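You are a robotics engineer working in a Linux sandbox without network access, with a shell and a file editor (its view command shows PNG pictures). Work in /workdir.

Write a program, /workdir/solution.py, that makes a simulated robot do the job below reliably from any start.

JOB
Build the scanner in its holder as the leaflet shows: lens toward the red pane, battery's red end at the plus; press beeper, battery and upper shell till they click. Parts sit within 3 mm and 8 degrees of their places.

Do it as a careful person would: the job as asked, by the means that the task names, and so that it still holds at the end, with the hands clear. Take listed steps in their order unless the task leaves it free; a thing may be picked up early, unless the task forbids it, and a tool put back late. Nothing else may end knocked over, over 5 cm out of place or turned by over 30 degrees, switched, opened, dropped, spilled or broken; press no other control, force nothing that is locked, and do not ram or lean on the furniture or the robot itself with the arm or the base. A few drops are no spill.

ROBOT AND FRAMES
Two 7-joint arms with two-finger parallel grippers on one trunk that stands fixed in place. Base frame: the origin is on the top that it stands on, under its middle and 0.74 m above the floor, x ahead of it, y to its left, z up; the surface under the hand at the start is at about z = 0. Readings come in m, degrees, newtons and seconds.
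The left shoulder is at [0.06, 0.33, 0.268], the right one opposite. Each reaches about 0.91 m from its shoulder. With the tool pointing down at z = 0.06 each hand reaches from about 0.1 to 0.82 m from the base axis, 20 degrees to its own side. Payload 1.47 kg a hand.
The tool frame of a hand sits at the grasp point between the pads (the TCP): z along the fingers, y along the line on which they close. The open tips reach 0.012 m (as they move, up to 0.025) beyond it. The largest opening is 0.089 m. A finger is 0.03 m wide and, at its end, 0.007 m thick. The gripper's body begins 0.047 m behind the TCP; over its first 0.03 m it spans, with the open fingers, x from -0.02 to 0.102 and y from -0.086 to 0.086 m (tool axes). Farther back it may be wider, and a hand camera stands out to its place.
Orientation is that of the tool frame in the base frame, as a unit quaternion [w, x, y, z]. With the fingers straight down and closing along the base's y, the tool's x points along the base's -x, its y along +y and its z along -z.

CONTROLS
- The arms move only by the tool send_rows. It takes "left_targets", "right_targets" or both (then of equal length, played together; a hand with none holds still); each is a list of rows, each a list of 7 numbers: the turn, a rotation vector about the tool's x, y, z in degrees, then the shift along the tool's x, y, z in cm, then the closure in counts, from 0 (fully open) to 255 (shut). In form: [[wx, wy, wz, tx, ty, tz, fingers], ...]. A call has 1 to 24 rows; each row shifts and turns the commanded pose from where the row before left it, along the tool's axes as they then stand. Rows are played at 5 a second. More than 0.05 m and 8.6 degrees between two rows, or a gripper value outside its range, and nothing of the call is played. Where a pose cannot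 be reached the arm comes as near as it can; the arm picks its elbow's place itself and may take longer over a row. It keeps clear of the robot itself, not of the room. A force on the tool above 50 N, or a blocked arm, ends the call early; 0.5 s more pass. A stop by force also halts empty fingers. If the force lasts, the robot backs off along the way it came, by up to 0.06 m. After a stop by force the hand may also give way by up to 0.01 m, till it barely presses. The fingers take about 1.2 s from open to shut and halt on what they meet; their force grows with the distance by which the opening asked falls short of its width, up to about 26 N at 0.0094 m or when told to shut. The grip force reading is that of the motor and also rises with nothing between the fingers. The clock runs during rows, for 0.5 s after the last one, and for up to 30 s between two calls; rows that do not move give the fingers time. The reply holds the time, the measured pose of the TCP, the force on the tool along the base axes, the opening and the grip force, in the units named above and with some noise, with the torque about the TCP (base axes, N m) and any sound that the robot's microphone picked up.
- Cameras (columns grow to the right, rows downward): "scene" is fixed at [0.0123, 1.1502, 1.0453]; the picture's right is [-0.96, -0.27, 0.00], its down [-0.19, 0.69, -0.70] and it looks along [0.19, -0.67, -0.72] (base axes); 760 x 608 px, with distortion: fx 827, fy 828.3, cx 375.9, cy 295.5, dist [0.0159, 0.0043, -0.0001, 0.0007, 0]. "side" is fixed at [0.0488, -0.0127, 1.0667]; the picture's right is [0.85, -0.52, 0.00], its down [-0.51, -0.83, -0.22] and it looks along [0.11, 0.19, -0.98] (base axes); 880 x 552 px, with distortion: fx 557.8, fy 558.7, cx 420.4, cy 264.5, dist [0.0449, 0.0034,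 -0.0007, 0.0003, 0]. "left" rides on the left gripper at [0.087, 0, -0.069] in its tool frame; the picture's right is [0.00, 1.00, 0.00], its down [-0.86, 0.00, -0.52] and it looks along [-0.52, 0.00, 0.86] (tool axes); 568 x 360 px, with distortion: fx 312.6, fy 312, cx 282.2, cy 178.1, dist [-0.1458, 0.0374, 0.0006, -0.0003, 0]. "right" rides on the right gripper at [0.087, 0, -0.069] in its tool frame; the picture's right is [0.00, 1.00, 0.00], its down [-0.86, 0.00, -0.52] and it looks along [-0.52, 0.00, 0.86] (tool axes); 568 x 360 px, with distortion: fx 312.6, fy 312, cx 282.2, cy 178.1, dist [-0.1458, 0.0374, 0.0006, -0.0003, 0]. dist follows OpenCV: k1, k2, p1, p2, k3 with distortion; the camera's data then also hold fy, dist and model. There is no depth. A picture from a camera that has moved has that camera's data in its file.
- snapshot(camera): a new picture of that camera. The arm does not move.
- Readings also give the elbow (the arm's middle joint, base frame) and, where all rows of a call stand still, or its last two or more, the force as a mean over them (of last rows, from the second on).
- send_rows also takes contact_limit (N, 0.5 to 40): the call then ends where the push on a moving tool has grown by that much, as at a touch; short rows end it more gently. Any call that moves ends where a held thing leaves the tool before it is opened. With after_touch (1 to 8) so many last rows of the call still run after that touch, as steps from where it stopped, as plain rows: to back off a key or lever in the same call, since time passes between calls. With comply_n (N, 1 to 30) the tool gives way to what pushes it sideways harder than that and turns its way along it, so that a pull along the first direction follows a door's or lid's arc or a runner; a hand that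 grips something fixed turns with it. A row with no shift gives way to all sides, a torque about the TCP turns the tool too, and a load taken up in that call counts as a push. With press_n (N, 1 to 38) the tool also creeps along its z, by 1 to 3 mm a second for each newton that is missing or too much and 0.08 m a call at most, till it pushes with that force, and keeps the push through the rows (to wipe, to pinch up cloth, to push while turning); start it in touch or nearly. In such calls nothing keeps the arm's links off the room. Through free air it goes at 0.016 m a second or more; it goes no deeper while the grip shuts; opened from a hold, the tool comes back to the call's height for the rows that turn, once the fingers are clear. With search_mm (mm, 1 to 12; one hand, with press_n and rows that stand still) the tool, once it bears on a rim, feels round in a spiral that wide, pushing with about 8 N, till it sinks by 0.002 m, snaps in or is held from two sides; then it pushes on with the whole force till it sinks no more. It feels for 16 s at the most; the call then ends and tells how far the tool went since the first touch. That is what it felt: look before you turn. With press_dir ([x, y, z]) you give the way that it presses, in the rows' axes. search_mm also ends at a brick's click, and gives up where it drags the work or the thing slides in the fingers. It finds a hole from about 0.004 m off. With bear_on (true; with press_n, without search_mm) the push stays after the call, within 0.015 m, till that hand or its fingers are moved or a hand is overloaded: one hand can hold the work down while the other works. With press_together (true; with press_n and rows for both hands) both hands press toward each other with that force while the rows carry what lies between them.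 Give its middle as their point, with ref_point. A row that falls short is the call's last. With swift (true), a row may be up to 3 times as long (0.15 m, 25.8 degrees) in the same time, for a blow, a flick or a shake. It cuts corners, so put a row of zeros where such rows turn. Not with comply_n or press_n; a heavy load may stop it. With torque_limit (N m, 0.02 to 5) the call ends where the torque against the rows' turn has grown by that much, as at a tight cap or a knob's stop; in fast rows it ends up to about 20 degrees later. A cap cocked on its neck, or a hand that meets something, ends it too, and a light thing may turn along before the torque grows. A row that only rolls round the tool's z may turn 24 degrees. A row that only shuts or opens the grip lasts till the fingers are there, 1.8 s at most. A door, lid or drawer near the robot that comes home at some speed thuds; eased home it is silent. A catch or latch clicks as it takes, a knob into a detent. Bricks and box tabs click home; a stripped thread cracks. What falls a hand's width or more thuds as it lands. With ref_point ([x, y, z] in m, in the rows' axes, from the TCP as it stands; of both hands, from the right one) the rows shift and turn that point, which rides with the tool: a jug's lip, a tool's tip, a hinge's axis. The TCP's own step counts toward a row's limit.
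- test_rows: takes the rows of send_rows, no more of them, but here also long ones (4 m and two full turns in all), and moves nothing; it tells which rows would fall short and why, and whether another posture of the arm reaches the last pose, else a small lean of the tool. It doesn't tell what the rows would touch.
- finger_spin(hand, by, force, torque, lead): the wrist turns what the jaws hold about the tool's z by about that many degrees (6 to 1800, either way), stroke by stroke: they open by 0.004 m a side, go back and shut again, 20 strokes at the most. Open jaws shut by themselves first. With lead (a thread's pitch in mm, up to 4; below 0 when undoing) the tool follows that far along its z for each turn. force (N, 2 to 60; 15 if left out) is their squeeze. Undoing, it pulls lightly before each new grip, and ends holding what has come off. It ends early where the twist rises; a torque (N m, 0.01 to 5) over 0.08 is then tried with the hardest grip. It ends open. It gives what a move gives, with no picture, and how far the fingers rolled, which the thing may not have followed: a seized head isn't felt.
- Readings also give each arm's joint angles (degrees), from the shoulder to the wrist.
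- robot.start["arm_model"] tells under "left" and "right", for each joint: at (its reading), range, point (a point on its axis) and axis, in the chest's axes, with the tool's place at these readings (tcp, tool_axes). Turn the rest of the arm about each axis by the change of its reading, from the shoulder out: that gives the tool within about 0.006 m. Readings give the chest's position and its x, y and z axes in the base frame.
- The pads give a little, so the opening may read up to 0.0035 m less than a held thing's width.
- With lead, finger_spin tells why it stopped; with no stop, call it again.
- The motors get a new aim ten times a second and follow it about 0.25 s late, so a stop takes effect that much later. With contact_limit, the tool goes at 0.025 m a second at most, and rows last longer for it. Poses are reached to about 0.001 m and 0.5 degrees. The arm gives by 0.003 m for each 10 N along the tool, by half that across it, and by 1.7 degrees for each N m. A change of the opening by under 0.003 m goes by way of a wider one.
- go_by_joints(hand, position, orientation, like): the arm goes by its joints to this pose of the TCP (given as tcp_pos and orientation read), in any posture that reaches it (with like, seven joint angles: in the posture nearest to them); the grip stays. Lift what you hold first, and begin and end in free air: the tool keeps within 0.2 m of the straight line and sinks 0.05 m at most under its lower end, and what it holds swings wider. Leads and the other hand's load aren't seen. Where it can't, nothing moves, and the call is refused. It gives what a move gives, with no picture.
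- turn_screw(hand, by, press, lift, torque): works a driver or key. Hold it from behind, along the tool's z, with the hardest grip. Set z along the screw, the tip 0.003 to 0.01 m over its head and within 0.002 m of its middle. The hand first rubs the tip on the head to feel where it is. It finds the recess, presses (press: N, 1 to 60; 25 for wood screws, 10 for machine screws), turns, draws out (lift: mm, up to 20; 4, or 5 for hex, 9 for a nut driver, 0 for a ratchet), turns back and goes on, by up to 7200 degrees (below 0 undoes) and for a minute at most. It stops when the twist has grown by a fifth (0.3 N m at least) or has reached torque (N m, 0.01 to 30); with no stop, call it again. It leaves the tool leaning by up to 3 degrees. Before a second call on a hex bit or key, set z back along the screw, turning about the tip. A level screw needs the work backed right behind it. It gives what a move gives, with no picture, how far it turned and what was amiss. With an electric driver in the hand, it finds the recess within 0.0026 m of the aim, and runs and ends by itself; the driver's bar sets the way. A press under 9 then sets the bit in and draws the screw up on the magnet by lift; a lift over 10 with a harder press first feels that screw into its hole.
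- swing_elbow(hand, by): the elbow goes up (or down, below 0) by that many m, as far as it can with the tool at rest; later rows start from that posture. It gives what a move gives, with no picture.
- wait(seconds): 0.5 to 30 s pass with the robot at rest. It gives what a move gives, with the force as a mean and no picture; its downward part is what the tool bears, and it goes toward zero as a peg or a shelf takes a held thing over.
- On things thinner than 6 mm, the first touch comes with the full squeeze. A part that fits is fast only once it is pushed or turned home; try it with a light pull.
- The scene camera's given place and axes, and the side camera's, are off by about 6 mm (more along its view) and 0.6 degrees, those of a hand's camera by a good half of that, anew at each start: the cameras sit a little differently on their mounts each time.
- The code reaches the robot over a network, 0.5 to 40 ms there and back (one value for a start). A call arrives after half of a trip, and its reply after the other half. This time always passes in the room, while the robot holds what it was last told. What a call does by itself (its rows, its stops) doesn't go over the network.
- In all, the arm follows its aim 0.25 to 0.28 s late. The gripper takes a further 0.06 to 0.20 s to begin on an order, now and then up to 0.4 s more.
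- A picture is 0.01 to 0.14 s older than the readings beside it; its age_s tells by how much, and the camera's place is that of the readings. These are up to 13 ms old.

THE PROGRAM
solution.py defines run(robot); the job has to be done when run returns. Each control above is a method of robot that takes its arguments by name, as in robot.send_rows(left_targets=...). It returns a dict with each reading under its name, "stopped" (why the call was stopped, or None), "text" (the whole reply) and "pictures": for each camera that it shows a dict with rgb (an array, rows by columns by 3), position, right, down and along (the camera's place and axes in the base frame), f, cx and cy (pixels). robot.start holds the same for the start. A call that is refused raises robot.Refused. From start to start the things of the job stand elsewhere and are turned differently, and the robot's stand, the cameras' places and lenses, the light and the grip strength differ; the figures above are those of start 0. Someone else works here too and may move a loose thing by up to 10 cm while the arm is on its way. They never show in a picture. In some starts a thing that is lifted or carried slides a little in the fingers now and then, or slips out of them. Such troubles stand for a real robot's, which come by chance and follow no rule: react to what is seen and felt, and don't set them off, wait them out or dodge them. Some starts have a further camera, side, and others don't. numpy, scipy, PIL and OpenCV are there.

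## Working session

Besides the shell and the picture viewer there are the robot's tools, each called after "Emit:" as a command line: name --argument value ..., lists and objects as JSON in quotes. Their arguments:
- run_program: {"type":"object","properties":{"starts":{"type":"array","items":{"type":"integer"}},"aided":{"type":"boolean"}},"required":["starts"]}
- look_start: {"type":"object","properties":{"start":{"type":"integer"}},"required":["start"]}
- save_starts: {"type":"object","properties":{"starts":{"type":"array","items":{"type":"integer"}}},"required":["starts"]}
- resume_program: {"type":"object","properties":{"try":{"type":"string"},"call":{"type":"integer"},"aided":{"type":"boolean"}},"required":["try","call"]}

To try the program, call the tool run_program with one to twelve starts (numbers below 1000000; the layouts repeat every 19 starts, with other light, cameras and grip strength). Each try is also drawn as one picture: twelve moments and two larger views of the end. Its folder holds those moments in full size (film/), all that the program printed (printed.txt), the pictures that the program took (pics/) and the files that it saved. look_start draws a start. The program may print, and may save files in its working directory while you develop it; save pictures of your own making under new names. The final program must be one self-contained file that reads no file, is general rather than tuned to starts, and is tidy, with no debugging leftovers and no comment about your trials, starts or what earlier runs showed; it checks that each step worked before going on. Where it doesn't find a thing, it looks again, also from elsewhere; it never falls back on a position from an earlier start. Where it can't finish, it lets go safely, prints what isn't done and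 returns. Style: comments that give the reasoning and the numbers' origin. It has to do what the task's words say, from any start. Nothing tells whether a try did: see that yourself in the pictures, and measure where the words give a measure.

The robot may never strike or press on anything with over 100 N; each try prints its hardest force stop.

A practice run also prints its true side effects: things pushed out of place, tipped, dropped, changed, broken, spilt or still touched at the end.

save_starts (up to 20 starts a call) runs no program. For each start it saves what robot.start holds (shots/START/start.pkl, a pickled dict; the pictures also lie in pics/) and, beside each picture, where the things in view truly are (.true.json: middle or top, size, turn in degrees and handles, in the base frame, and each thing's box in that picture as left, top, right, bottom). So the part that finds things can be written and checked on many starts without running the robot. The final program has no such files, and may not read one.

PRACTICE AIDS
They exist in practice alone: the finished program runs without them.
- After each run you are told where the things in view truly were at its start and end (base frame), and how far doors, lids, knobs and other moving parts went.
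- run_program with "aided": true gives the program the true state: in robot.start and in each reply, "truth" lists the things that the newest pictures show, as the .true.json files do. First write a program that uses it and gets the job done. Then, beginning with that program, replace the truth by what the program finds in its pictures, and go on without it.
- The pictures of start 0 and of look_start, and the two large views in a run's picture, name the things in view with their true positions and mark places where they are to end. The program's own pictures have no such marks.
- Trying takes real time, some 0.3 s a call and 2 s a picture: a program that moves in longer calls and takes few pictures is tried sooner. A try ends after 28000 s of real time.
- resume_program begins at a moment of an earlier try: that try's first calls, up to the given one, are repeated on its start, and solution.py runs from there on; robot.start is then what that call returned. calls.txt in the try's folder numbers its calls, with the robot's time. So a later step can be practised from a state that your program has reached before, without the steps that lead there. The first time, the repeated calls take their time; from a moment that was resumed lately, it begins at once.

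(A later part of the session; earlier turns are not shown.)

```bash
cd /workdir; ls; ls src dev; wc -l src/*.py dev/*.py; cat src/s0_hdr.py src/s1_geo.py
```

```text
dev
gam.py
mont.py
pics
runs
shots
solution.py
src
start0
tr.py
dev:
arm0.py
arm1.py
ba2.py
core.py
e1.py
e2.py
e3.py
e4.py
e5.py
e6.py
f1.py
f2.py
f3.py
find0.py
h1.pk
h2.pk
hdr.py
holders.pk
job1.py
k003L.npy
kin.py
kin0.py
m1.py
m10.py
m2.py
m3.py
m4.py
m5.py
m6.py
m7.py
m8.py
m9.py
meas.py
mk.sh
mv.py
o1.py
o2.py
o3.py
o4.py
o5.py
o6.py
o7.py
p1.py
p2.py
parts0.py
r003.pk
show.py
vis0.py
x1.py
x2.py
x3.py
x4.py
x5.py
x6.py
xlib.py

src:
lib.py
s0_hdr.py
s1_geo.py
s2_things.py
s3_vis.py
s3_vis_old.txt
t1.py
t2.py
t3.py
    23 src/lib.py
     5 src/s0_hdr.py
   204 src/s1_geo.py
    92 src/s2_things.py
   246 src/s3_vis.py
    14 src/t1.py
    31 src/t2.py
    19 src/t3.py
    94 dev/arm0.py
   295 dev/arm1.py
    39 dev/ba2.py
   800 dev/core.py
     9 dev/e1.py
    24 dev/e2.py
    27 dev/e3.py
    38 dev/e4.py
    26 dev/e5.py
    19 dev/e6.py
     7 dev/f1.py
    13 dev/f2.py
    17 dev/f3.py
     0 dev/find0.py
     3 dev/hdr.py
   141 dev/job1.py
   101 dev/kin.py
    98 dev/kin0.py
    13 dev/m1.py
    14 dev/m10.py
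    23 dev/m2.py
    11 dev/m3.py
    24 dev/m4.py
     8 dev/m5.py
    23 dev/m6.py
    14 dev/m7.py
    15 dev/m8.py
    25 dev/m9.py
   112 dev/meas.py
    77 dev/mv.py
    14 dev/o1.py
    10 dev/o2.py
    40 dev/o3.py
    12 dev/o4.py
    23 dev/o5.py
    11 dev/o6.py
     6 dev/o7.py
    36 dev/p1.py
    37 dev/p2.py
   118 dev/parts0.py
    10 dev/show.py
   286 dev/vis0.py
    46 dev/x1.py
    29 dev/x2.py
    34 dev/x3.py
    55 dev/x4.py
    49 dev/x5.py
    12 dev/x6.py
    75 dev/xlib.py
  3647 total
"""Build the hand scanner in its holder, in the leaflet's order."""
import cv2
import numpy as np
from scipy.spatial.transform import Rotation

MM = 1e-3
UP = np.array([0.0, 0.0, 1.0])


class Failed(Exception):
    """A step did not work out; the text says how."""


# -------------------------------------------------------------------------------------------------
# Geometry. Lengths are in m and angles in degrees, unless a comment or a name says otherwise.

def unit(v):
    v = np.asarray(v, float)
    return v / np.maximum(np.linalg.norm(v, axis=-1, keepdims=True), 1e-12)


def spin(axis, angle):
    """Rotation matrices about an axis; both arguments may be stacks."""
    vec = np.asarray(axis, float) * np.radians(angle)[..., None]
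    return Rotation.from_rotvec(vec.reshape(-1, 3)).as_matrix().reshape(vec.shape[:-1] + (3, 3))


def apply(R, v):
    return np.einsum("...ij,...j->...i", R, v)


def dot(a, b):
    return (a * b).sum(-1)


def wrap(angle):
    return (angle + 180) % 360 - 180


def angle_about(axis, a, b):
    """The turn about an axis that takes a to b."""
    return np.degrees(np.arctan2(dot(axis, np.cross(a, b)), dot(a, b) - dot(a, axis) * dot(b, axis)))


def bearing(v):
    return float(np.degrees(np.arctan2(v[1], v[0])))


def grid(xs, ys):
    return np.stack(np.meshgrid(xs, ys), -1)


class Pose:
    """A rigid placement: rotation R and translation t."""

    def __init__(self, R=np.eye(3), t=(0, 0, 0)):
        self.R, self.t = np.array(R, float), np.array(t, float)

    @staticmethod
    def flat(x, y, z=0.0, yaw=0.0):
        return Pose(spin(UP, yaw), (x, y, z))

    def __mul__(self, other):
        return Pose(self.R @ other.R, self.R @ other.t + self.t)

    def __call__(self, points):
        return np.asarray(points, float) @ self.R.T + self.t

    def inv(self):
        return Pose(self.R.T, -self.R.T @ self.t)

    def shifted(self, by):
        return Pose(self.R, self.t + by)

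    def raised(self, by):
        return self.shifted(UP * by)

    @property
    def yaw(self):
        return bearing((self.R[0, 0] + self.R[1, 1], self.R[1, 0] - self.R[0, 1]))

    @property
    def tilt(self):
        return float(np.degrees(np.arccos(np.clip(self.R[2, 2], -1, 1))))

    def gap(self, other):
        """Distance and angle to another pose."""
        return (float(np.linalg.norm(self.t - other.t)),
                float(np.degrees(Rotation.from_matrix(self.R.T @ other.R).magnitude())))


def at(x, y, z=0.0, yaw=0.0):
    """A placement given in mm and degrees."""
    return Pose.flat(x * MM, y * MM, z * MM, yaw)


def about_x(angle):
    return Pose(spin([1, 0, 0], angle))


def about_y(angle):
    return Pose(spin([0, 1, 0], angle))


def rect(x0, x1, y0, y1):
    return np.array([(x0, y0), (x1, y0), (x1, y1), (x0, y1)], float)


def circle(x, y, radius, sides=24):
    a = np.arange(sides) * 2 * np.pi / sides
    return np.c_[x + radius * np.cos(a), y + radius * np.sin(a)]


def inside(points, polygon):
    """Which of the 2D points lie inside the polygon."""
    a, b = polygon, np.roll(polygon, -1, 0)
    x, y = points[:, None, 0], points[:, None, 1]
    slope = (b[:, 0] - a[:, 0]) / np.where(a[:, 1] == b[:, 1], 1, b[:, 1] - a[:, 1])
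    return (((a[:, 1] > y) != (b[:, 1] > y)) & (x < a[:, 0] + (y - a[:, 1]) * slope)).sum(1) % 2 == 1


class Prism:
    """An outline (mm) drawn out from z0 to z1; with z0 == z1 it is a flat mark.

    edges says which of its edges show in pictures: t(op), b(ottom), u(pright).
    Without a colour it may look like anything.
    """

    def __init__(self, outline, z0, z1, colour=None, edges="tbu", place=Pose()):
        v = np.array(outline, float) * MM
        if np.sum(v[:, 0] * np.roll(v[:, 1], -1) - v[:, 1] * np.roll(v[:, 0], -1)) < 0:
            v = v[::-1]
        self.v, self.e, self.z0, self.z1 = v, np.roll(v, -1, 0) - v, z0 * MM, z1 * MM
        self.colour, self.edges, self.place = colour, edges, place
        self.corners = place(np.vstack([np.c_[v, np.full(len(v), z)] for z in (self.z0, self.z1)]))

    def edge_list(self):
        """(from, to, one face's normal, the other's, whether it shows only as a silhouette)."""
        n = unit(np.c_[self.e[:, 1], -self.e[:, 0], np.zeros(len(self.v))])
        flat = self.z0 == self.z1
        for i, (a, e) in enumerate(zip(self.v, self.e)):
            if "t" in self.edges:
                yield np.r_[a, self.z1], np.r_[a + e, self.z1], UP, UP if flat else n[i], False
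            if "b" in self.edges and not flat:
                yield np.r_[a, self.z0], np.r_[a + e, self.z0], -UP, n[i], False
            if "u" in self.edges and not flat:
                yield np.r_[a, self.z0], np.r_[a, self.z1], n[i - 1], n[i], n[i - 1] @ n[i] > 0.6

    def hit(self, eye, rays):
        """At which multiple of its length each ray from the eye meets the prism; inf if it misses."""
        p, d = self.place.inv()(eye), rays @ self.place.R
        d[d == 0] = 1e-15
        box = (np.array([[*self.v.min(0), self.z0], [*self.v.max(0), self.z1]])[:, None] - p) / d
        near = np.flatnonzero(box.min(0).max(1) <= box.max(0).min(1) + 1e-9)
        d, w = d[near], self.v - p[:2]
        det = d[:, None, 0] * self.e[:, 1] - d[:, None, 1] * self.e[:, 0] + 1e-18
        t = (w[:, 0] * self.e[:, 1] - w[:, 1] * self.e[:, 0]) / det
        s = (w[:, 0] * d[:, None, 1] - w[:, 1] * d[:, None, 0]) / det
        z = p[2] + t * d[:, None, 2]
        side = np.where((t > 0) & (s >= 0) & (s <= 1) & (z >= self.z0) & (z <= self.z1), t, np.inf).min(1)
        cap = (np.clip(p[2], self.z0, self.z1) - p[2]) / d[:, 2]
        depth = np.full(len(rays), np.inf)
        depth[near] = np.where((cap > 0) & inside(p[:2] + cap[:, None] * d[:, :2], self.v), cap, side)
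        return depth


class Shape:
    """A thing made of prisms, with points sampled along its edges every so many mm."""

    def __init__(self, prisms, spacing=1.2):
        self.prisms = prisms
        self.solids = [p for p in prisms if p.z1 > p.z0]
        self.corners = np.vstack([p.corners for p in prisms])
        self.colours = sorted({p.colour for p in prisms if p.colour})
        rows = []
        for prism in prisms:
            R = prism.place.R
            for a, b, n1, n2, smooth in prism.edge_list():
                count = max(1, round(np.linalg.norm(b - a) / (spacing * MM)))
                for s in (np.arange(count) + 0.5) / count:
                    rows.append(np.r_[prism.place(a + s * (b - a)), R @ unit(b - a), R @ n1, R @ n2, smooth])
        rows = np.array(rows).reshape(-1, 13)
        self.points, self.along, self.n1, self.n2 = (rows[:, i:i + 3] for i in (0, 3, 6, 9))
        self.smooth = rows[:, 12] > 0

    def hides(self, points, eye):
        hidden = np.zeros(len(points), bool)
        for solid in self.solids:
            hidden[~hidden] = solid.hit(eye, points[~hidden] - eye) < 1
        return hidden

    def paint(self, eye, rays):
        """For each ray: whether it meets the shape, and the colour of what it meets first."""
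        depth = np.array([prism.hit(eye, rays) for prism in self.prisms])
        met = np.isfinite(depth.min(0))
        return met, np.where(met, np.array([str(p.colour) for p in self.prisms])[depth.argmin(0)], "")

    def visible(self, pose, view, others=()):
        """Indices of the edge points that the view shows, with others (shape, pose) in the way."""
        eye = pose.inv()(view.pose.t)
        f1, f2 = dot(eye - self.points, self.n1) > 0, dot(eye - self.points, self.n2) > 0
        keep = np.flatnonzero(np.where(self.smooth, f1 != f2, f1 | f2))
        keep = keep[view.shows(pose(self.points[keep]))]
        lifted = self.points[keep] + 0.05 * MM * (self.n1[keep] + self.n2[keep])
        hidden = self.hides(lifted, eye)
        for shape, place in others:
            back = place.inv()
            hidden |= shape.hides(back(pose(lifted)), back(view.pose.t))
        return keep[~hidden]
```

```bash
cd /workdir; cat src/s2_things.py src/s3_vis.py src/lib.py
```

```text
# -------------------------------------------------------------------------------------------------
# The things. Sizes are in mm, measured in the hand cameras' pictures. Each thing's frame lies under
# the middle of its bounding box; the holder shares the frame of the shell that it takes.

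OUTLINE = [(-38.3, 87.5), (-42.5, 85.1), (-52.2, 48.4), (-49.1, 43.2), (-7.7, 32.8), (2.0, 26.2), (2.0, -68.4),
           (-2.8, -75.8), (-2.8, -83.3), (1.2, -87.4), (39.2, -87.4), (43.2, -83.1), (43.2, -75.6), (38.0, -68.1),
           (38.0, 16.8), (47.2, 31.0), (51.8, 47.8), (50.8, 58.3), (42.3, 66.9)]
BEVELLED = [(-37.6, 85.6), (-41.1, 83.9), (-50.4, 48.6), (-48.0, 44.6), (-7.1, 34.3), (3.6, 27.0), (3.6, -68.8),
            (-1.2, -76.2), (-1.2, -82.6), (1.9, -85.9), (38.4, -85.9), (41.6, -82.5), (41.6, -76.0),
            (36.4, -68.5), (36.4, 17.3), (45.7, 31.6), (50.2, 48.0), (49.3, 57.6), (41.5, 65.4)]
HEAD = at(0, 0, 0, -15)  # the scanner's head is bent against its handle
PLATE_TOP, RACK_TOP = 12.0, 8.0


def block(x0, x1, y0, y1, z0, z1, colour, edges="tbu", place=Pose()):
    return Prism(rect(x0, x1, y0, y1), z0, z1, colour, edges, place)


def mark(outline, z, colour, place=Pose(), edges="t"):
    return Prism(outline, z, z, colour, edges, place)


def pocket(x0, x1, y0, y1, z0, z1, place=Pose()):
    """The four thin walls of a pocket in the shell; only their crests show."""
    walls = [(x0, x0 + 1, y0, y1), (x1 - 1, x1, y0, y1), (x0, x1, y0, y0 + 1), (x0, x1, y1 - 1, y1)]
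    return [block(*wall, z0, z1, "shell", "t", place) for wall in walls]


HOLDER_POSTS = ((-47, 85), (-13.5, 87), (-28, 34.5), (54, 37.5), (-2.5, -61), (44, -61), (6.5, -91), (34.7, -91))
HOLDER = Shape([block(-71.6, 71.5, -102.8, 106.2, 0, PLATE_TOP, "steel", ""), mark(OUTLINE, PLATE_TOP + 0.01, "yellow")]
               + [Prism(circle(x, y, 5, 8), PLATE_TOP, PLATE_TOP + 11, None, "") for x, y in HOLDER_POSTS])

LOWER_WALLS = [
    [(-50.3, 54.7), (-52, 48.3), (-48.9, 43.2), (-7.5, 32.7), (2.1, 26.3), (2.1, 21.2), (4.3, 21.2), (4.3, 27.5),
     (-6.7, 34.9), (-47.1, 45.1), (-49.4, 48.9), (-48, 54.1)],
    [(2.2, 4), (2.1, -68.3), (-2.8, -75.9), (-2.8, -83.3), (1.3, -87.5), (10.5, -87.5), (10.5, -85), (2, -85),
     (-0.5, -82.4), (-0.5, -76.6), (4.4, -69), (4.5, 4)],
    [(29.7, -87.4), (39.2, -87.4), (43.1, -83.2), (43.1, -75.8), (37.9, -68.2), (37.9, 16.7), (47.3, 31.3),
     (51.8, 47.6), (50.8, 58.2), (42.6, 66.5), (24, 71.2), (23.4, 69), (41.3, 64.5), (48.6, 57.2), (49.5, 47.4),
     (45.3, 32.4), (35.6, 17.2), (35.6, -69), (40.6, -76.4), (40.6, -82.1), (38.1, -84.9), (29.7, -84.9)],
    [(15.4, 74.2), (-37.6, 87.6), (-42.2, 84.9), (-43.8, 78.8), (-41.5, 78.2), (-40.2, 83.4), (-37.4, 85),
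     (14.8, 71.8)]]
FLOOR, RIM = 4.8, 16.6
LOWER = Shape(
    [Prism(OUTLINE, 2.3, FLOOR, "shell", "b"), Prism(BEVELLED, 0, 2.3, "shell", ""),
     mark(rect(12, 28, -16.5, -5.5), FLOOR + 0.1, "plus")]
    + pocket(-52.1, -25.4, 38.4, 66.1, FLOOR, 12.8, HEAD) + pocket(12.7, 27.4, 2.7, 22.4, FLOOR, 11.7)
    + [Prism(wall, FLOOR, RIM, "shell", "t") for wall in LOWER_WALLS]
    # The battery's two contacts, then the five tongues that guide the upper shell.
    + [block(15, 25, y - 0.6, y + 0.6, FLOOR, 20.5, None, "t") for y in (-3.2, -71.5)]
    + [block(-40.5, -31.5, y - 1, y + 1, FLOOR, 22, "shell", "", HEAD) for y in (34, 70)]
    + [block(31.5, 33.5, 44.5, 54, FLOOR, 22, "shell", "", HEAD)]
    + [block(x - 1, x + 1, -66, -57, FLOOR, 22, "shell", "") for x in (6.5, 33.5)])

UPPER = Shape(
    [Prism(OUTLINE, 0, 15.5, "shell", "tb"), Prism(BEVELLED, 15.5, 17, "shell", ""),
     mark(rect(-22, 22, -9, 9), 17.1, "label", at(0.4, 54.2, 0, -15))]
    + [mark(rect(9.2, 31.3, -10.9 - 8 * k, -7.9 - 8 * k), 17.1, "shell") for k in range(7)])

# The engine's lens sits in its black front, which looks along -x.
ENGINE = Shape([block(-10.3, 10.3, -10.75, 10.75, 0, 22, "metal"), mark(rect(-10.3, -3.7, -9.5, 9.5), 22.1, "black"),
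                mark(rect(-9.5, 9.5, -9.5, 9.5), 0.1, "black", at(-10.3, 0, 11) * about_y(-90), "")])
BOARD = Shape(
    [block(-25.6, 25.6, -12.6, 12.6, 0, 1.6, "green", "t")]
    + [mark(circle(x, y, 2.4), 1.7, None) for x, y in ((-20.7, -6.0), (20.45, 3.9))]
    + [mark(rect(*chip), 2.4, None)
       for chip in ((-23.6, -18.5, 1.4, 8.7), (18.9, 23.1, -9.7, -4.4), (1.8, 9, 7.8, 11.1))]
    + [Prism(circle(9, -2, 8), 1.6, 6, None, "t"), mark(circle(9, -2, 6.3), 6.1, "green"),
       block(-15.5, -1.8, -7.7, 7.7, 1.6, 17, "metal", "tu")])
BEEPER = Shape([Prism(circle(0, 0, 5.45), 0, 16, "black"), mark(circle(0, 0, 1.75, 12), 16.1, None)])
SWITCH = Shape([block(-4.5, 4.5, -7, 7, 0, 21, "white")])
TRIGGER = Shape([Prism([(8.4, -10.8), (8.4, 10.8), (4.5, 10.8), (4.5, 7.3), (-4.4, 7.3), (-5.6, 1.1), (-8.7, -6.1),
                        (-8.3, -7.3), (4.5, -7.3), (4.5, -10.8)], 0, 22, "orange")])
PANE = Shape([block(-14.9, 14.9, -1.9, 1.9, 0, 23, "ruby")])
LENS = Shape([block(-6.9, 6.9, -1.9, 1.9, 0, 23, "lime")])
CONTACT = Shape([block(-11.9, 11.9, -1.9, 1.9, 0, 23, "steel")]
                + [block(x, x + 5, -2, 2, 1, 23.1, "gold", "") for x in (-8, 3)])
BATTERY_AXIS = at(0, 0, 9) * about_x(-90)
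BATTERY = Shape([Prism(circle(0, 0, 9), -32.5, 20, "blue", place=BATTERY_AXIS),
                 Prism(circle(0, 0, 9), 20, 32.5, "red", place=BATTERY_AXIS)])
RACK = Shape([block(-55, 55, -70, 70, 0, RACK_TOP, "wood", "t")]
             + [block(x, x + 4, -28, 28, RACK_TOP, 13, "wood", "t") for x in (16.9, 40.6)]
             + [block(-24.6 + side * half - 3, -24.6 + side * half + 3, y - 4.5, y + 4.5, RACK_TOP, 16, "wood", "")
                for y, half in ((-45, 14.9), (0, 6.9), (45, 11.9)) for side in (1, -1)])

# The leaflet is a leaning sheet; its frame lies under the middle of its lower edge. Only its lowest
# strip counts for colour, since the rest is full of print.
LEAFLET_WIDTH, LEAFLET_HEIGHT, LEAFLET_SLOPE = 420.0, 265.0, 60.0
LEAFLET = Shape([mark(rect(-210, 210, 0, 306), -0.1, None, about_x(LEAFLET_SLOPE)),
                 mark(rect(-210, 210, 0, 70), 0, "paper", about_x(LEAFLET_SLOPE), "")], spacing=5)


# -------------------------------------------------------------------------------------------------
# Seeing

# Each colour's log(R/G), log(B/G) and log brightness less the mat's, then their spreads. Taking
# them against the mat in the same picture cancels the camera's cast and exposure.
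COLOURS = {
    "yellow": (0.43, -0.95, 0.25, 0.12, 0.3, 0.5), "orange": (0.78, -0.6, -0.15, 0.17, 0.3, 0.6),
    "white": (0.23, 0.0, 0.3, 0.09, 0.06, 0.5), "label": (0.26, 0.03, 0.45, 0.08, 0.06, 0.3),
    "steel": (0.25, 0.02, 0.35, 0.09, 0.07, 0.45), "paper": (0.26, -0.02, 0.4, 0.06, 0.05, 0.4),
    "wood": (0.37, -0.23, 0.0, 0.08, 0.09, 0.45), "blue": (-0.25, 0.5, -0.05, 0.25, 0.15, 0.5),
    "red": (1.1, 0.0, -0.35, 0.4, 0.2, 0.5), "plus": (0.8, 0.02, -0.15, 0.22, 0.12, 0.5),
    "ruby": (1.0, -0.2, -0.75, 0.25, 0.2, 0.5), "lime": (-0.05, -0.48, -0.3, 0.18, 0.17, 0.6),
    "green": (-0.15, -0.28, -0.4, 0.27, 0.12, 0.5), "shell": (0.23, 0.08, -0.7, 0.09, 0.06, 0.45),
    "black": (0.12, 0.02, -1.35, 0.18, 0.13, 0.5), "metal": (0.18, 0.03, 0.0, 0.13, 0.07, 0.8),
    "gold": (0.42, -0.62, 0.0, 0.12, 0.2, 0.7)}
MAT_CHROMA = (-0.30, -0.06)  # the teal mat under a neutral camera


class Mount:
    """The correction of a hand camera's given place and axes, in the camera's own frame."""

    def __init__(self):
        self.fix = Pose()


class View:
    """One picture, with its camera's geometry; free marks the pixels that the robot does not cover."""

    def __init__(self, picture, mount):
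        self.rgb, self.mount = np.asarray(picture["rgb"]), mount
        axes = np.array([picture["right"], picture["down"], picture["along"]], float).T
        self.given = Pose(Rotation.from_matrix(axes).as_matrix(), picture["position"])
        self.focal = np.array([picture["f"], picture.get("fy", picture["f"])], float)
        self.centre = np.array([picture["cx"], picture["cy"]], float)
        self.dist = np.array(picture.get("dist", np.zeros(5)), float)
        self.free = np.ones(self.rgb.shape[:2], bool)
        self.image = cv2.GaussianBlur(self.rgb.astype(np.float32), (0, 0), 0.6)
        self.hues = self.matness = None

    @property
    def pose(self):
        return self.given * self.mount.fix

    def project(self, points):
        q = self.pose.inv()(points)
        depth = np.maximum(q[..., 2], 1e-3)
        x, y = np.clip(q[..., 0] / depth, -2, 2), np.clip(q[..., 1] / depth, -2, 2)
        k1, k2, p1, p2, k3 = self.dist
        r = x * x + y * y
        g = 1 + r * (k1 + r * (k2 + r * k3))
        return self.centre + self.focal * np.stack([x * g + 2 * p1 * x * y + p2 * (r + 2 * x * x),
                                                    y * g + p1 * (r + 2 * y * y) + 2 * p2 * x * y], -1)

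    def pixel_size(self, point):
        return np.linalg.norm(point - self.pose.t) / self.focal[0]

    def shows(self, points, border=4):
        u, v = np.moveaxis(np.round(self.project(points)).astype(int), -1, 0)
        h, w = self.free.shape
        ok = (u >= border) & (u < w - border) & (v >= border) & (v < h - border)
        return ok & self.free[np.clip(v, 0, h - 1), np.clip(u, 0, w - 1)]

    def cover(self, corners):
        """Mask out what a convex body hides."""
        hull = cv2.convexHull(np.round(self.project(corners)).astype(np.int32))
        hidden = np.zeros(self.free.shape, np.uint8)
        cv2.polylines(cv2.fillConvexPoly(hidden, hull, 1), [hull], True, 1, 4)
        self.free &= hidden == 0

    def cover_ball(self, middle, radius):
        toward = np.subtract(middle, self.pose.t)
        distance = np.linalg.norm(toward)
        if toward @ self.pose.R[:, 2] > 0.3 * distance and distance > 1.2 * radius:
            across = unit(np.cross(toward, self.pose.R[:, 0]))
            rim = apply(spin(unit(toward), np.arange(0.0, 360, 20)), across)
            self.cover(middle + rim * radius / np.sqrt(1 - (radius / distance) ** 2))

    def measure_mat(self):
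        """Express all pixels against the mat, and rate how much each is like the mat around it."""
        r, g, b = np.moveaxis(np.log(self.image + 6), -1, 0)
        hues = np.dstack([r - g, b - g, np.log(self.image.mean(2) + 6)])
        mat = np.r_[MAT_CHROMA, 4.6]
        for width in (0.15, 0.1, 0.07):
            weight = np.exp(-0.5 * (((hues - mat) / (width, width, 1)) ** 2).sum(2)) * self.free + 1e-9
            mat = np.average(hues.reshape(-1, 3), 0, weight.ravel())
        self.hues = (hues - mat).astype(np.float32)
        # Sheen and shade change the mat slowly across the picture.
        weight = weight.astype(np.float32)[..., None]
        local = cv2.blur(self.hues * weight, (61, 61)) / (cv2.blur(weight, (61, 61))[..., None] + 0.02)
        self.matness = np.exp(-0.5 * (((self.hues - local) / np.float32((0.08, 0.06, 0.45))) ** 2).sum(2))

    def likeness(self, colours, points):
        """For each colour, from 0 to 1, how much a grid of points looks like it rather than the mat."""
        if self.hues is None:
            self.measure_mat()
        where, seen = self.project(points).astype(np.float32), self.shows(points, 1)
        hues, matness = (cv2.remap(a, where, None, cv2.INTER_LINEAR) for a in (self.hues, self.matness))
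        maps = {}
        for name in colours:
            like = np.exp(-0.5 * (((hues - COLOURS[name][:3]) / COLOURS[name][3:]) ** 2).sum(2))
            maps[name] = np.where(seen, like / (like + matness + 0.03), UNSEEN).astype(np.float32)
        return maps

    def edge_lines(self, points, along):
        """Where edge points fall in the picture, and the unit normals of their edges there."""
        uv = self.project(points)
        tangent = unit(self.project(points + 0.2 * MM * along) - uv)
        return uv, np.c_[-tangent[:, 1], tangent[:, 0]]

    def find_edges(self, uv, normal, reach):
        """Along each normal, the offset (px) of the best colour step within reach, and its contrast."""
        steps = np.arange(-np.ceil(reach) - 1.5, np.ceil(reach) + 1.6, 0.5)
        profile = 0
        for side in (-1, 0, 1):
            where = (uv + side * normal[:, ::-1] * (1, -1))[:, None] + steps[:, None] * normal[:, None]
            profile = profile + cv2.remap(self.image, where.astype(np.float32), None, cv2.INTER_CUBIC,
                                          borderMode=cv2.BORDER_REPLICATE) / 3
        slope = np.linalg.norm(profile[:, 2:] - profile[:, :-2], axis=2)
        left, mid, right = slope[:, :-2], slope[:, 1:-1], slope[:, 2:]
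        offsets = steps[2:-2]
        merit = np.where((mid >= left) & (mid > right), mid * np.exp(-(offsets / reach) ** 2), 0)
        rows, best = np.arange(len(uv)), merit.argmax(1)
        a, b, c = left[rows, best], mid[rows, best], right[rows, best]
        offset = offsets[best] + 0.25 * np.clip((a - c) / np.minimum(a - 2 * b + c, -1e-6), -1, 1)
        # Steps count against the local brightness, since the dark shells have faint edges.
        contrast = b / (profile[rows, best + 2].mean(1) + 25) * (merit[rows, best] > 0)
        return offset, contrast


UNSEEN = 0.3  # the likeness of a hidden pixel: it speaks neither for a thing nor much against it
FULL_CONTRAST = 0.12
# How far a pose may be off before a fit: mm along, then degrees about the base's axes.
FLAT = (20, 20, 1e-3, 1e-3, 1e-3, 20)
LEVEL = (20, 20, 1.5, 1e-3, 1e-3, 20)


def refine(shape, pose, views, loose=FLAT, reaches=(4, 2.5, 1.5, 1.5), others=(), calibrate=False):
    """Fit a shape's edges to the views; returns the pose and the share of its edges that fit.

    Each round looks so many pixels far for edges. With calibrate the camera's mount is fitted too.
    """
    start, mount = pose, views[0].mount
    prior = np.r_[np.array(loose[:3]) * MM, np.radians(loose[3:])]
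    prior = np.r_[prior, np.r_[5 * MM, 5 * MM, 8 * MM, np.radians([0.6] * 3)] if calibrate else [1e-9] * 6]
    share = 0.0
    for reach in reaches:
        found = []
        for view in views:
            keep = shape.visible(pose, view, others)
            if len(keep):
                uv, normal = view.edge_lines(pose(shape.points[keep]), shape.along[keep] @ pose.R.T)
                offset, contrast = view.find_edges(uv, normal, reach)
                found.append((view, shape.points[keep], uv + offset[:, None] * normal, normal,
                              np.clip(contrast / FULL_CONTRAST, 0, 1)))
        if not found:
            return pose, 0.0
        for _ in range(3):
            J, miss, weight = [], [], []
            for view, local, target, normal, strength in found:
                P, cam = pose(local), view.pose
                uv = view.project(P)
                g = np.stack([dot(view.project(P + 1e-5 * e) - uv, normal) / 1e-5 for e in np.eye(3)], 1)
                J.append(np.c_[g, np.cross(P - pose.t, g), -g @ cam.R, -np.cross(P - cam.t, g) @ cam.R])
                miss.append(dot(target - uv, normal))
                weight.append(strength ** 2)
            J, miss, weight = np.vstack(J), np.concatenate(miss), np.concatenate(weight)
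            share = float(np.mean(np.sqrt(weight) * np.exp(-(miss / 1.2) ** 2)))
            weight = weight / (1 + (miss / (0.35 * reach)) ** 2)
            off = np.r_[pose.t - start.t, Rotation.from_matrix(pose.R @ start.R.T).as_rotvec(),
                        mount.fix.t, Rotation.from_matrix(mount.fix.R).as_rotvec()]
            off[6:] *= calibrate
            A = J * prior
            step = prior * np.linalg.solve(A.T @ (A * weight[:, None]) + np.eye(12),
                                           A.T @ (weight * miss) - off / prior)
            pose = Pose(Rotation.from_rotvec(step[3:6]).as_matrix() @ pose.R, pose.t + step[:3])
            if calibrate:
                mount.fix = mount.fix * Pose(Rotation.from_rotvec(step[9:]).as_matrix(), step[6:9])
    return pose, share


TABLE = (-0.05, 0.66, -0.56, 0.74)  # x and y range in which things are looked for


class Finder:
    """Finds one shape, lying one way up, by its colours and then by its edges."""

    def __init__(self, shape, rest=Pose(), turns=(0, 360)):
        self.shape, self.turns = shape, turns
        coloured = rest(np.vstack([p.corners for p in shape.prisms if p.colour]))
        low, high = coloured.min(0), coloured.max(0)
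        self.rest = rest.shifted(-np.r_[(low + high)[:2] / 2, low[2]])
        self.size, self.height = np.linalg.norm((high - low)[:2]), high[2] - low[2]
        self.breadth = np.sqrt(np.sort(high - low)[1:].prod())
        self.pitch = max(self.size / 40, 0.8 * MM)

    def spots(self, view, region):
        """Places where a patch of the shape's size has its colours and the surroundings have not, best first."""
        pitch = max(self.breadth / 8, 2 * MM)
        xy = grid(np.arange(*region[:2], pitch), np.arange(*region[2:], pitch))
        maps = view.likeness(self.shape.colours, np.dstack([xy, np.full(xy.shape[:2], self.height / 2)]))
        like = np.max(list(maps.values()), 0)
        inner, outer = (cv2.GaussianBlur(like, (0, 0), k * self.breadth / pitch) for k in (0.3, 0.8))
        peak = np.where(inner > UNSEEN + 0.02, inner - outer, 0)
        peak[(peak < cv2.dilate(peak, np.ones((7, 7)))) | (peak < 0.08)] = 0
        return xy.reshape(-1, 2)[np.argsort(-peak, None)[:min(np.count_nonzero(peak), 25)]]

    def match(self, view, spot, level, yaws, slack, pitch):
        """The best (score, spot, yaw) within slack of a spot. The score is the likeness of the shape's
        patches to their colours, less that of a halo round the shape."""
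        half, play = int((0.55 * self.size + 0.6 * self.height) / pitch) + 4, int(slack / pitch) + 1
        steps = np.arange(-half - play, half + play + 1) * pitch
        points = np.dstack([spot + grid(steps, steps), np.full((len(steps),) * 2, level + self.height / 2)])
        maps = view.likeness(self.shape.colours, points)
        anything = np.max(list(maps.values()), 0)
        rays, best = points[play:-play, play:-play].reshape(-1, 3) - view.pose.t, (-np.inf, spot, 0.0)
        for yaw in yaws:
            pose = Pose.flat(*spot, level, yaw) * self.rest
            met, colour = self.shape.paint(pose.inv()(view.pose.t), rays @ pose.R)
            met, colour = met.reshape(2 * half + 1, -1), colour.reshape(2 * half + 1, -1)
            halo = np.float32((cv2.dilate(np.uint8(met), np.ones((7, 7))) > 0) & ~met)
            score = -cv2.matchTemplate(anything, halo, cv2.TM_CCORR) / (halo.sum() + 1e-6)
            patches = {name: np.float32(colour == name) for name in maps}
            # Weighing by the root of the area lets small marks tell one end of a thing from the other.
            total = sum(np.sqrt(patch.sum()) for patch in patches.values())
            for name, patch in patches.items():
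                score += cv2.matchTemplate(maps[name], patch, cv2.TM_CCORR) / (np.sqrt(patch.sum()) * total + 1e-6)
            _, top, _, cell = cv2.minMaxLoc(score)
            if top > best[0]:
                best = top, spot + (np.array(cell) - play) * pitch, yaw
        return best

    def examine(self, view, spot, level, others):
        """(colour score, edge share, pose) of the shape near a spot, standing on that level."""
        yaws = np.arange(*self.turns, 15.0)
        score, spot, yaw = self.match(view, spot, level, yaws, 0.35 * self.size + 0.004, 1.6 * self.pitch)
        for step in (6.0, 2.0) if score > 0.05 else ():
            yaws = yaw + np.array([-step, 0, step])
            score, spot, yaw = self.match(view, spot, level, yaws, 3 * self.pitch, self.pitch)
        pose = Pose.flat(*spot, level, yaw) * self.rest
        if score < 0.1:
            return score, 0.0, pose
        reach = np.clip(1.5 * self.pitch / view.pixel_size(pose.t), 2.5, 10)
        pose, share = refine(self.shape, pose, [view], FLAT, (reach, max(reach / 2, 2), 1.5), others)
        return score, share, pose
import sys,glob,pickle,os,time
for f in sorted(glob.glob('/workdir/src/s[0-9]_*.py')): exec(compile(open(f).read(),f,'exec'))
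np.set_printoptions(suppress=True,precision=2,linewidth=170)
sys.path.append('/workdir');from mont import mont
def load(run,pat='*'):
    out=[]
    for f in sorted(glob.glob(f'/workdir/runs/{run}/{pat}_[0-9][0-9][0-9].pkl'),key=lambda f:f[-7:]):
        d=pickle.load(open(f,'rb'));h=list(d['pictures'])[0];m=Mount();m.fix=Pose(*d['fix']);v=View(d['pictures'][h],m)
        v.free=np.unpackbits(d['free'])[:v.free.size].reshape(v.free.shape)>0;v.name=os.path.basename(f)[:-4];v.arm=h;v.d=d
        w,x,y,z=d['reading'][h+'_orientation'];v.hand=Pose(Rotation.from_quat([x,y,z,w]).as_matrix(),d['reading'][h+'_tcp_pos']);v.width=d['reading'][h+'_width'];out.append(v)
    return out
def tpose(t): return Pose.flat(*t['centre'][:2],t['centre'][2]-t['size'][2]/2,t['yaw'])
def sp(p): return f"{p.t*1000} yaw {p.yaw:.1f} tilt {p.tilt:.1f}"
def draw(items,view,scale=2,g=0.6,crop=None,others=()):
    im=cv2.resize((255*(view.rgb[...,::-1]/255.)**g).astype(np.uint8),None,fx=scale,fy=scale,interpolation=cv2.INTER_CUBIC);U=[]
    for shape,pose in items:
        keep=shape.visible(pose,view,others);uv=(view.project(pose(shape.points[keep]))+.5)*scale-.5;U.append(uv)
        for u in uv: cv2.circle(im,(int(u[0]*16),int(u[1]*16)),10,(255,0,255),-1,cv2.LINE_AA,4)
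    if crop:
        U=np.vstack(U);c=(U.min(0)+U.max(0))/2 if len(U) else np.array([284,180])*scale
        im=cv2.getRectSubPix(im,(int(crop[0]*scale),int(crop[1]*scale)),(int(c[0])+.5,int(c[1])+.5))
    return im
SH={'lower scanner shell':LOWER,'upper scanner shell':UPPER,'scan engine':ENGINE,'green circuit board':BOARD,'black beeper':BEEPER,'white trigger switch':SWITCH,'orange trigger':TRIGGER,'small parts rack':RACK,'leaflet':LEAFLET,'red scanner pane':PANE,'green lamp lens':LENS,'charging contact plate':CONTACT,'blue battery':BATTERY}
```

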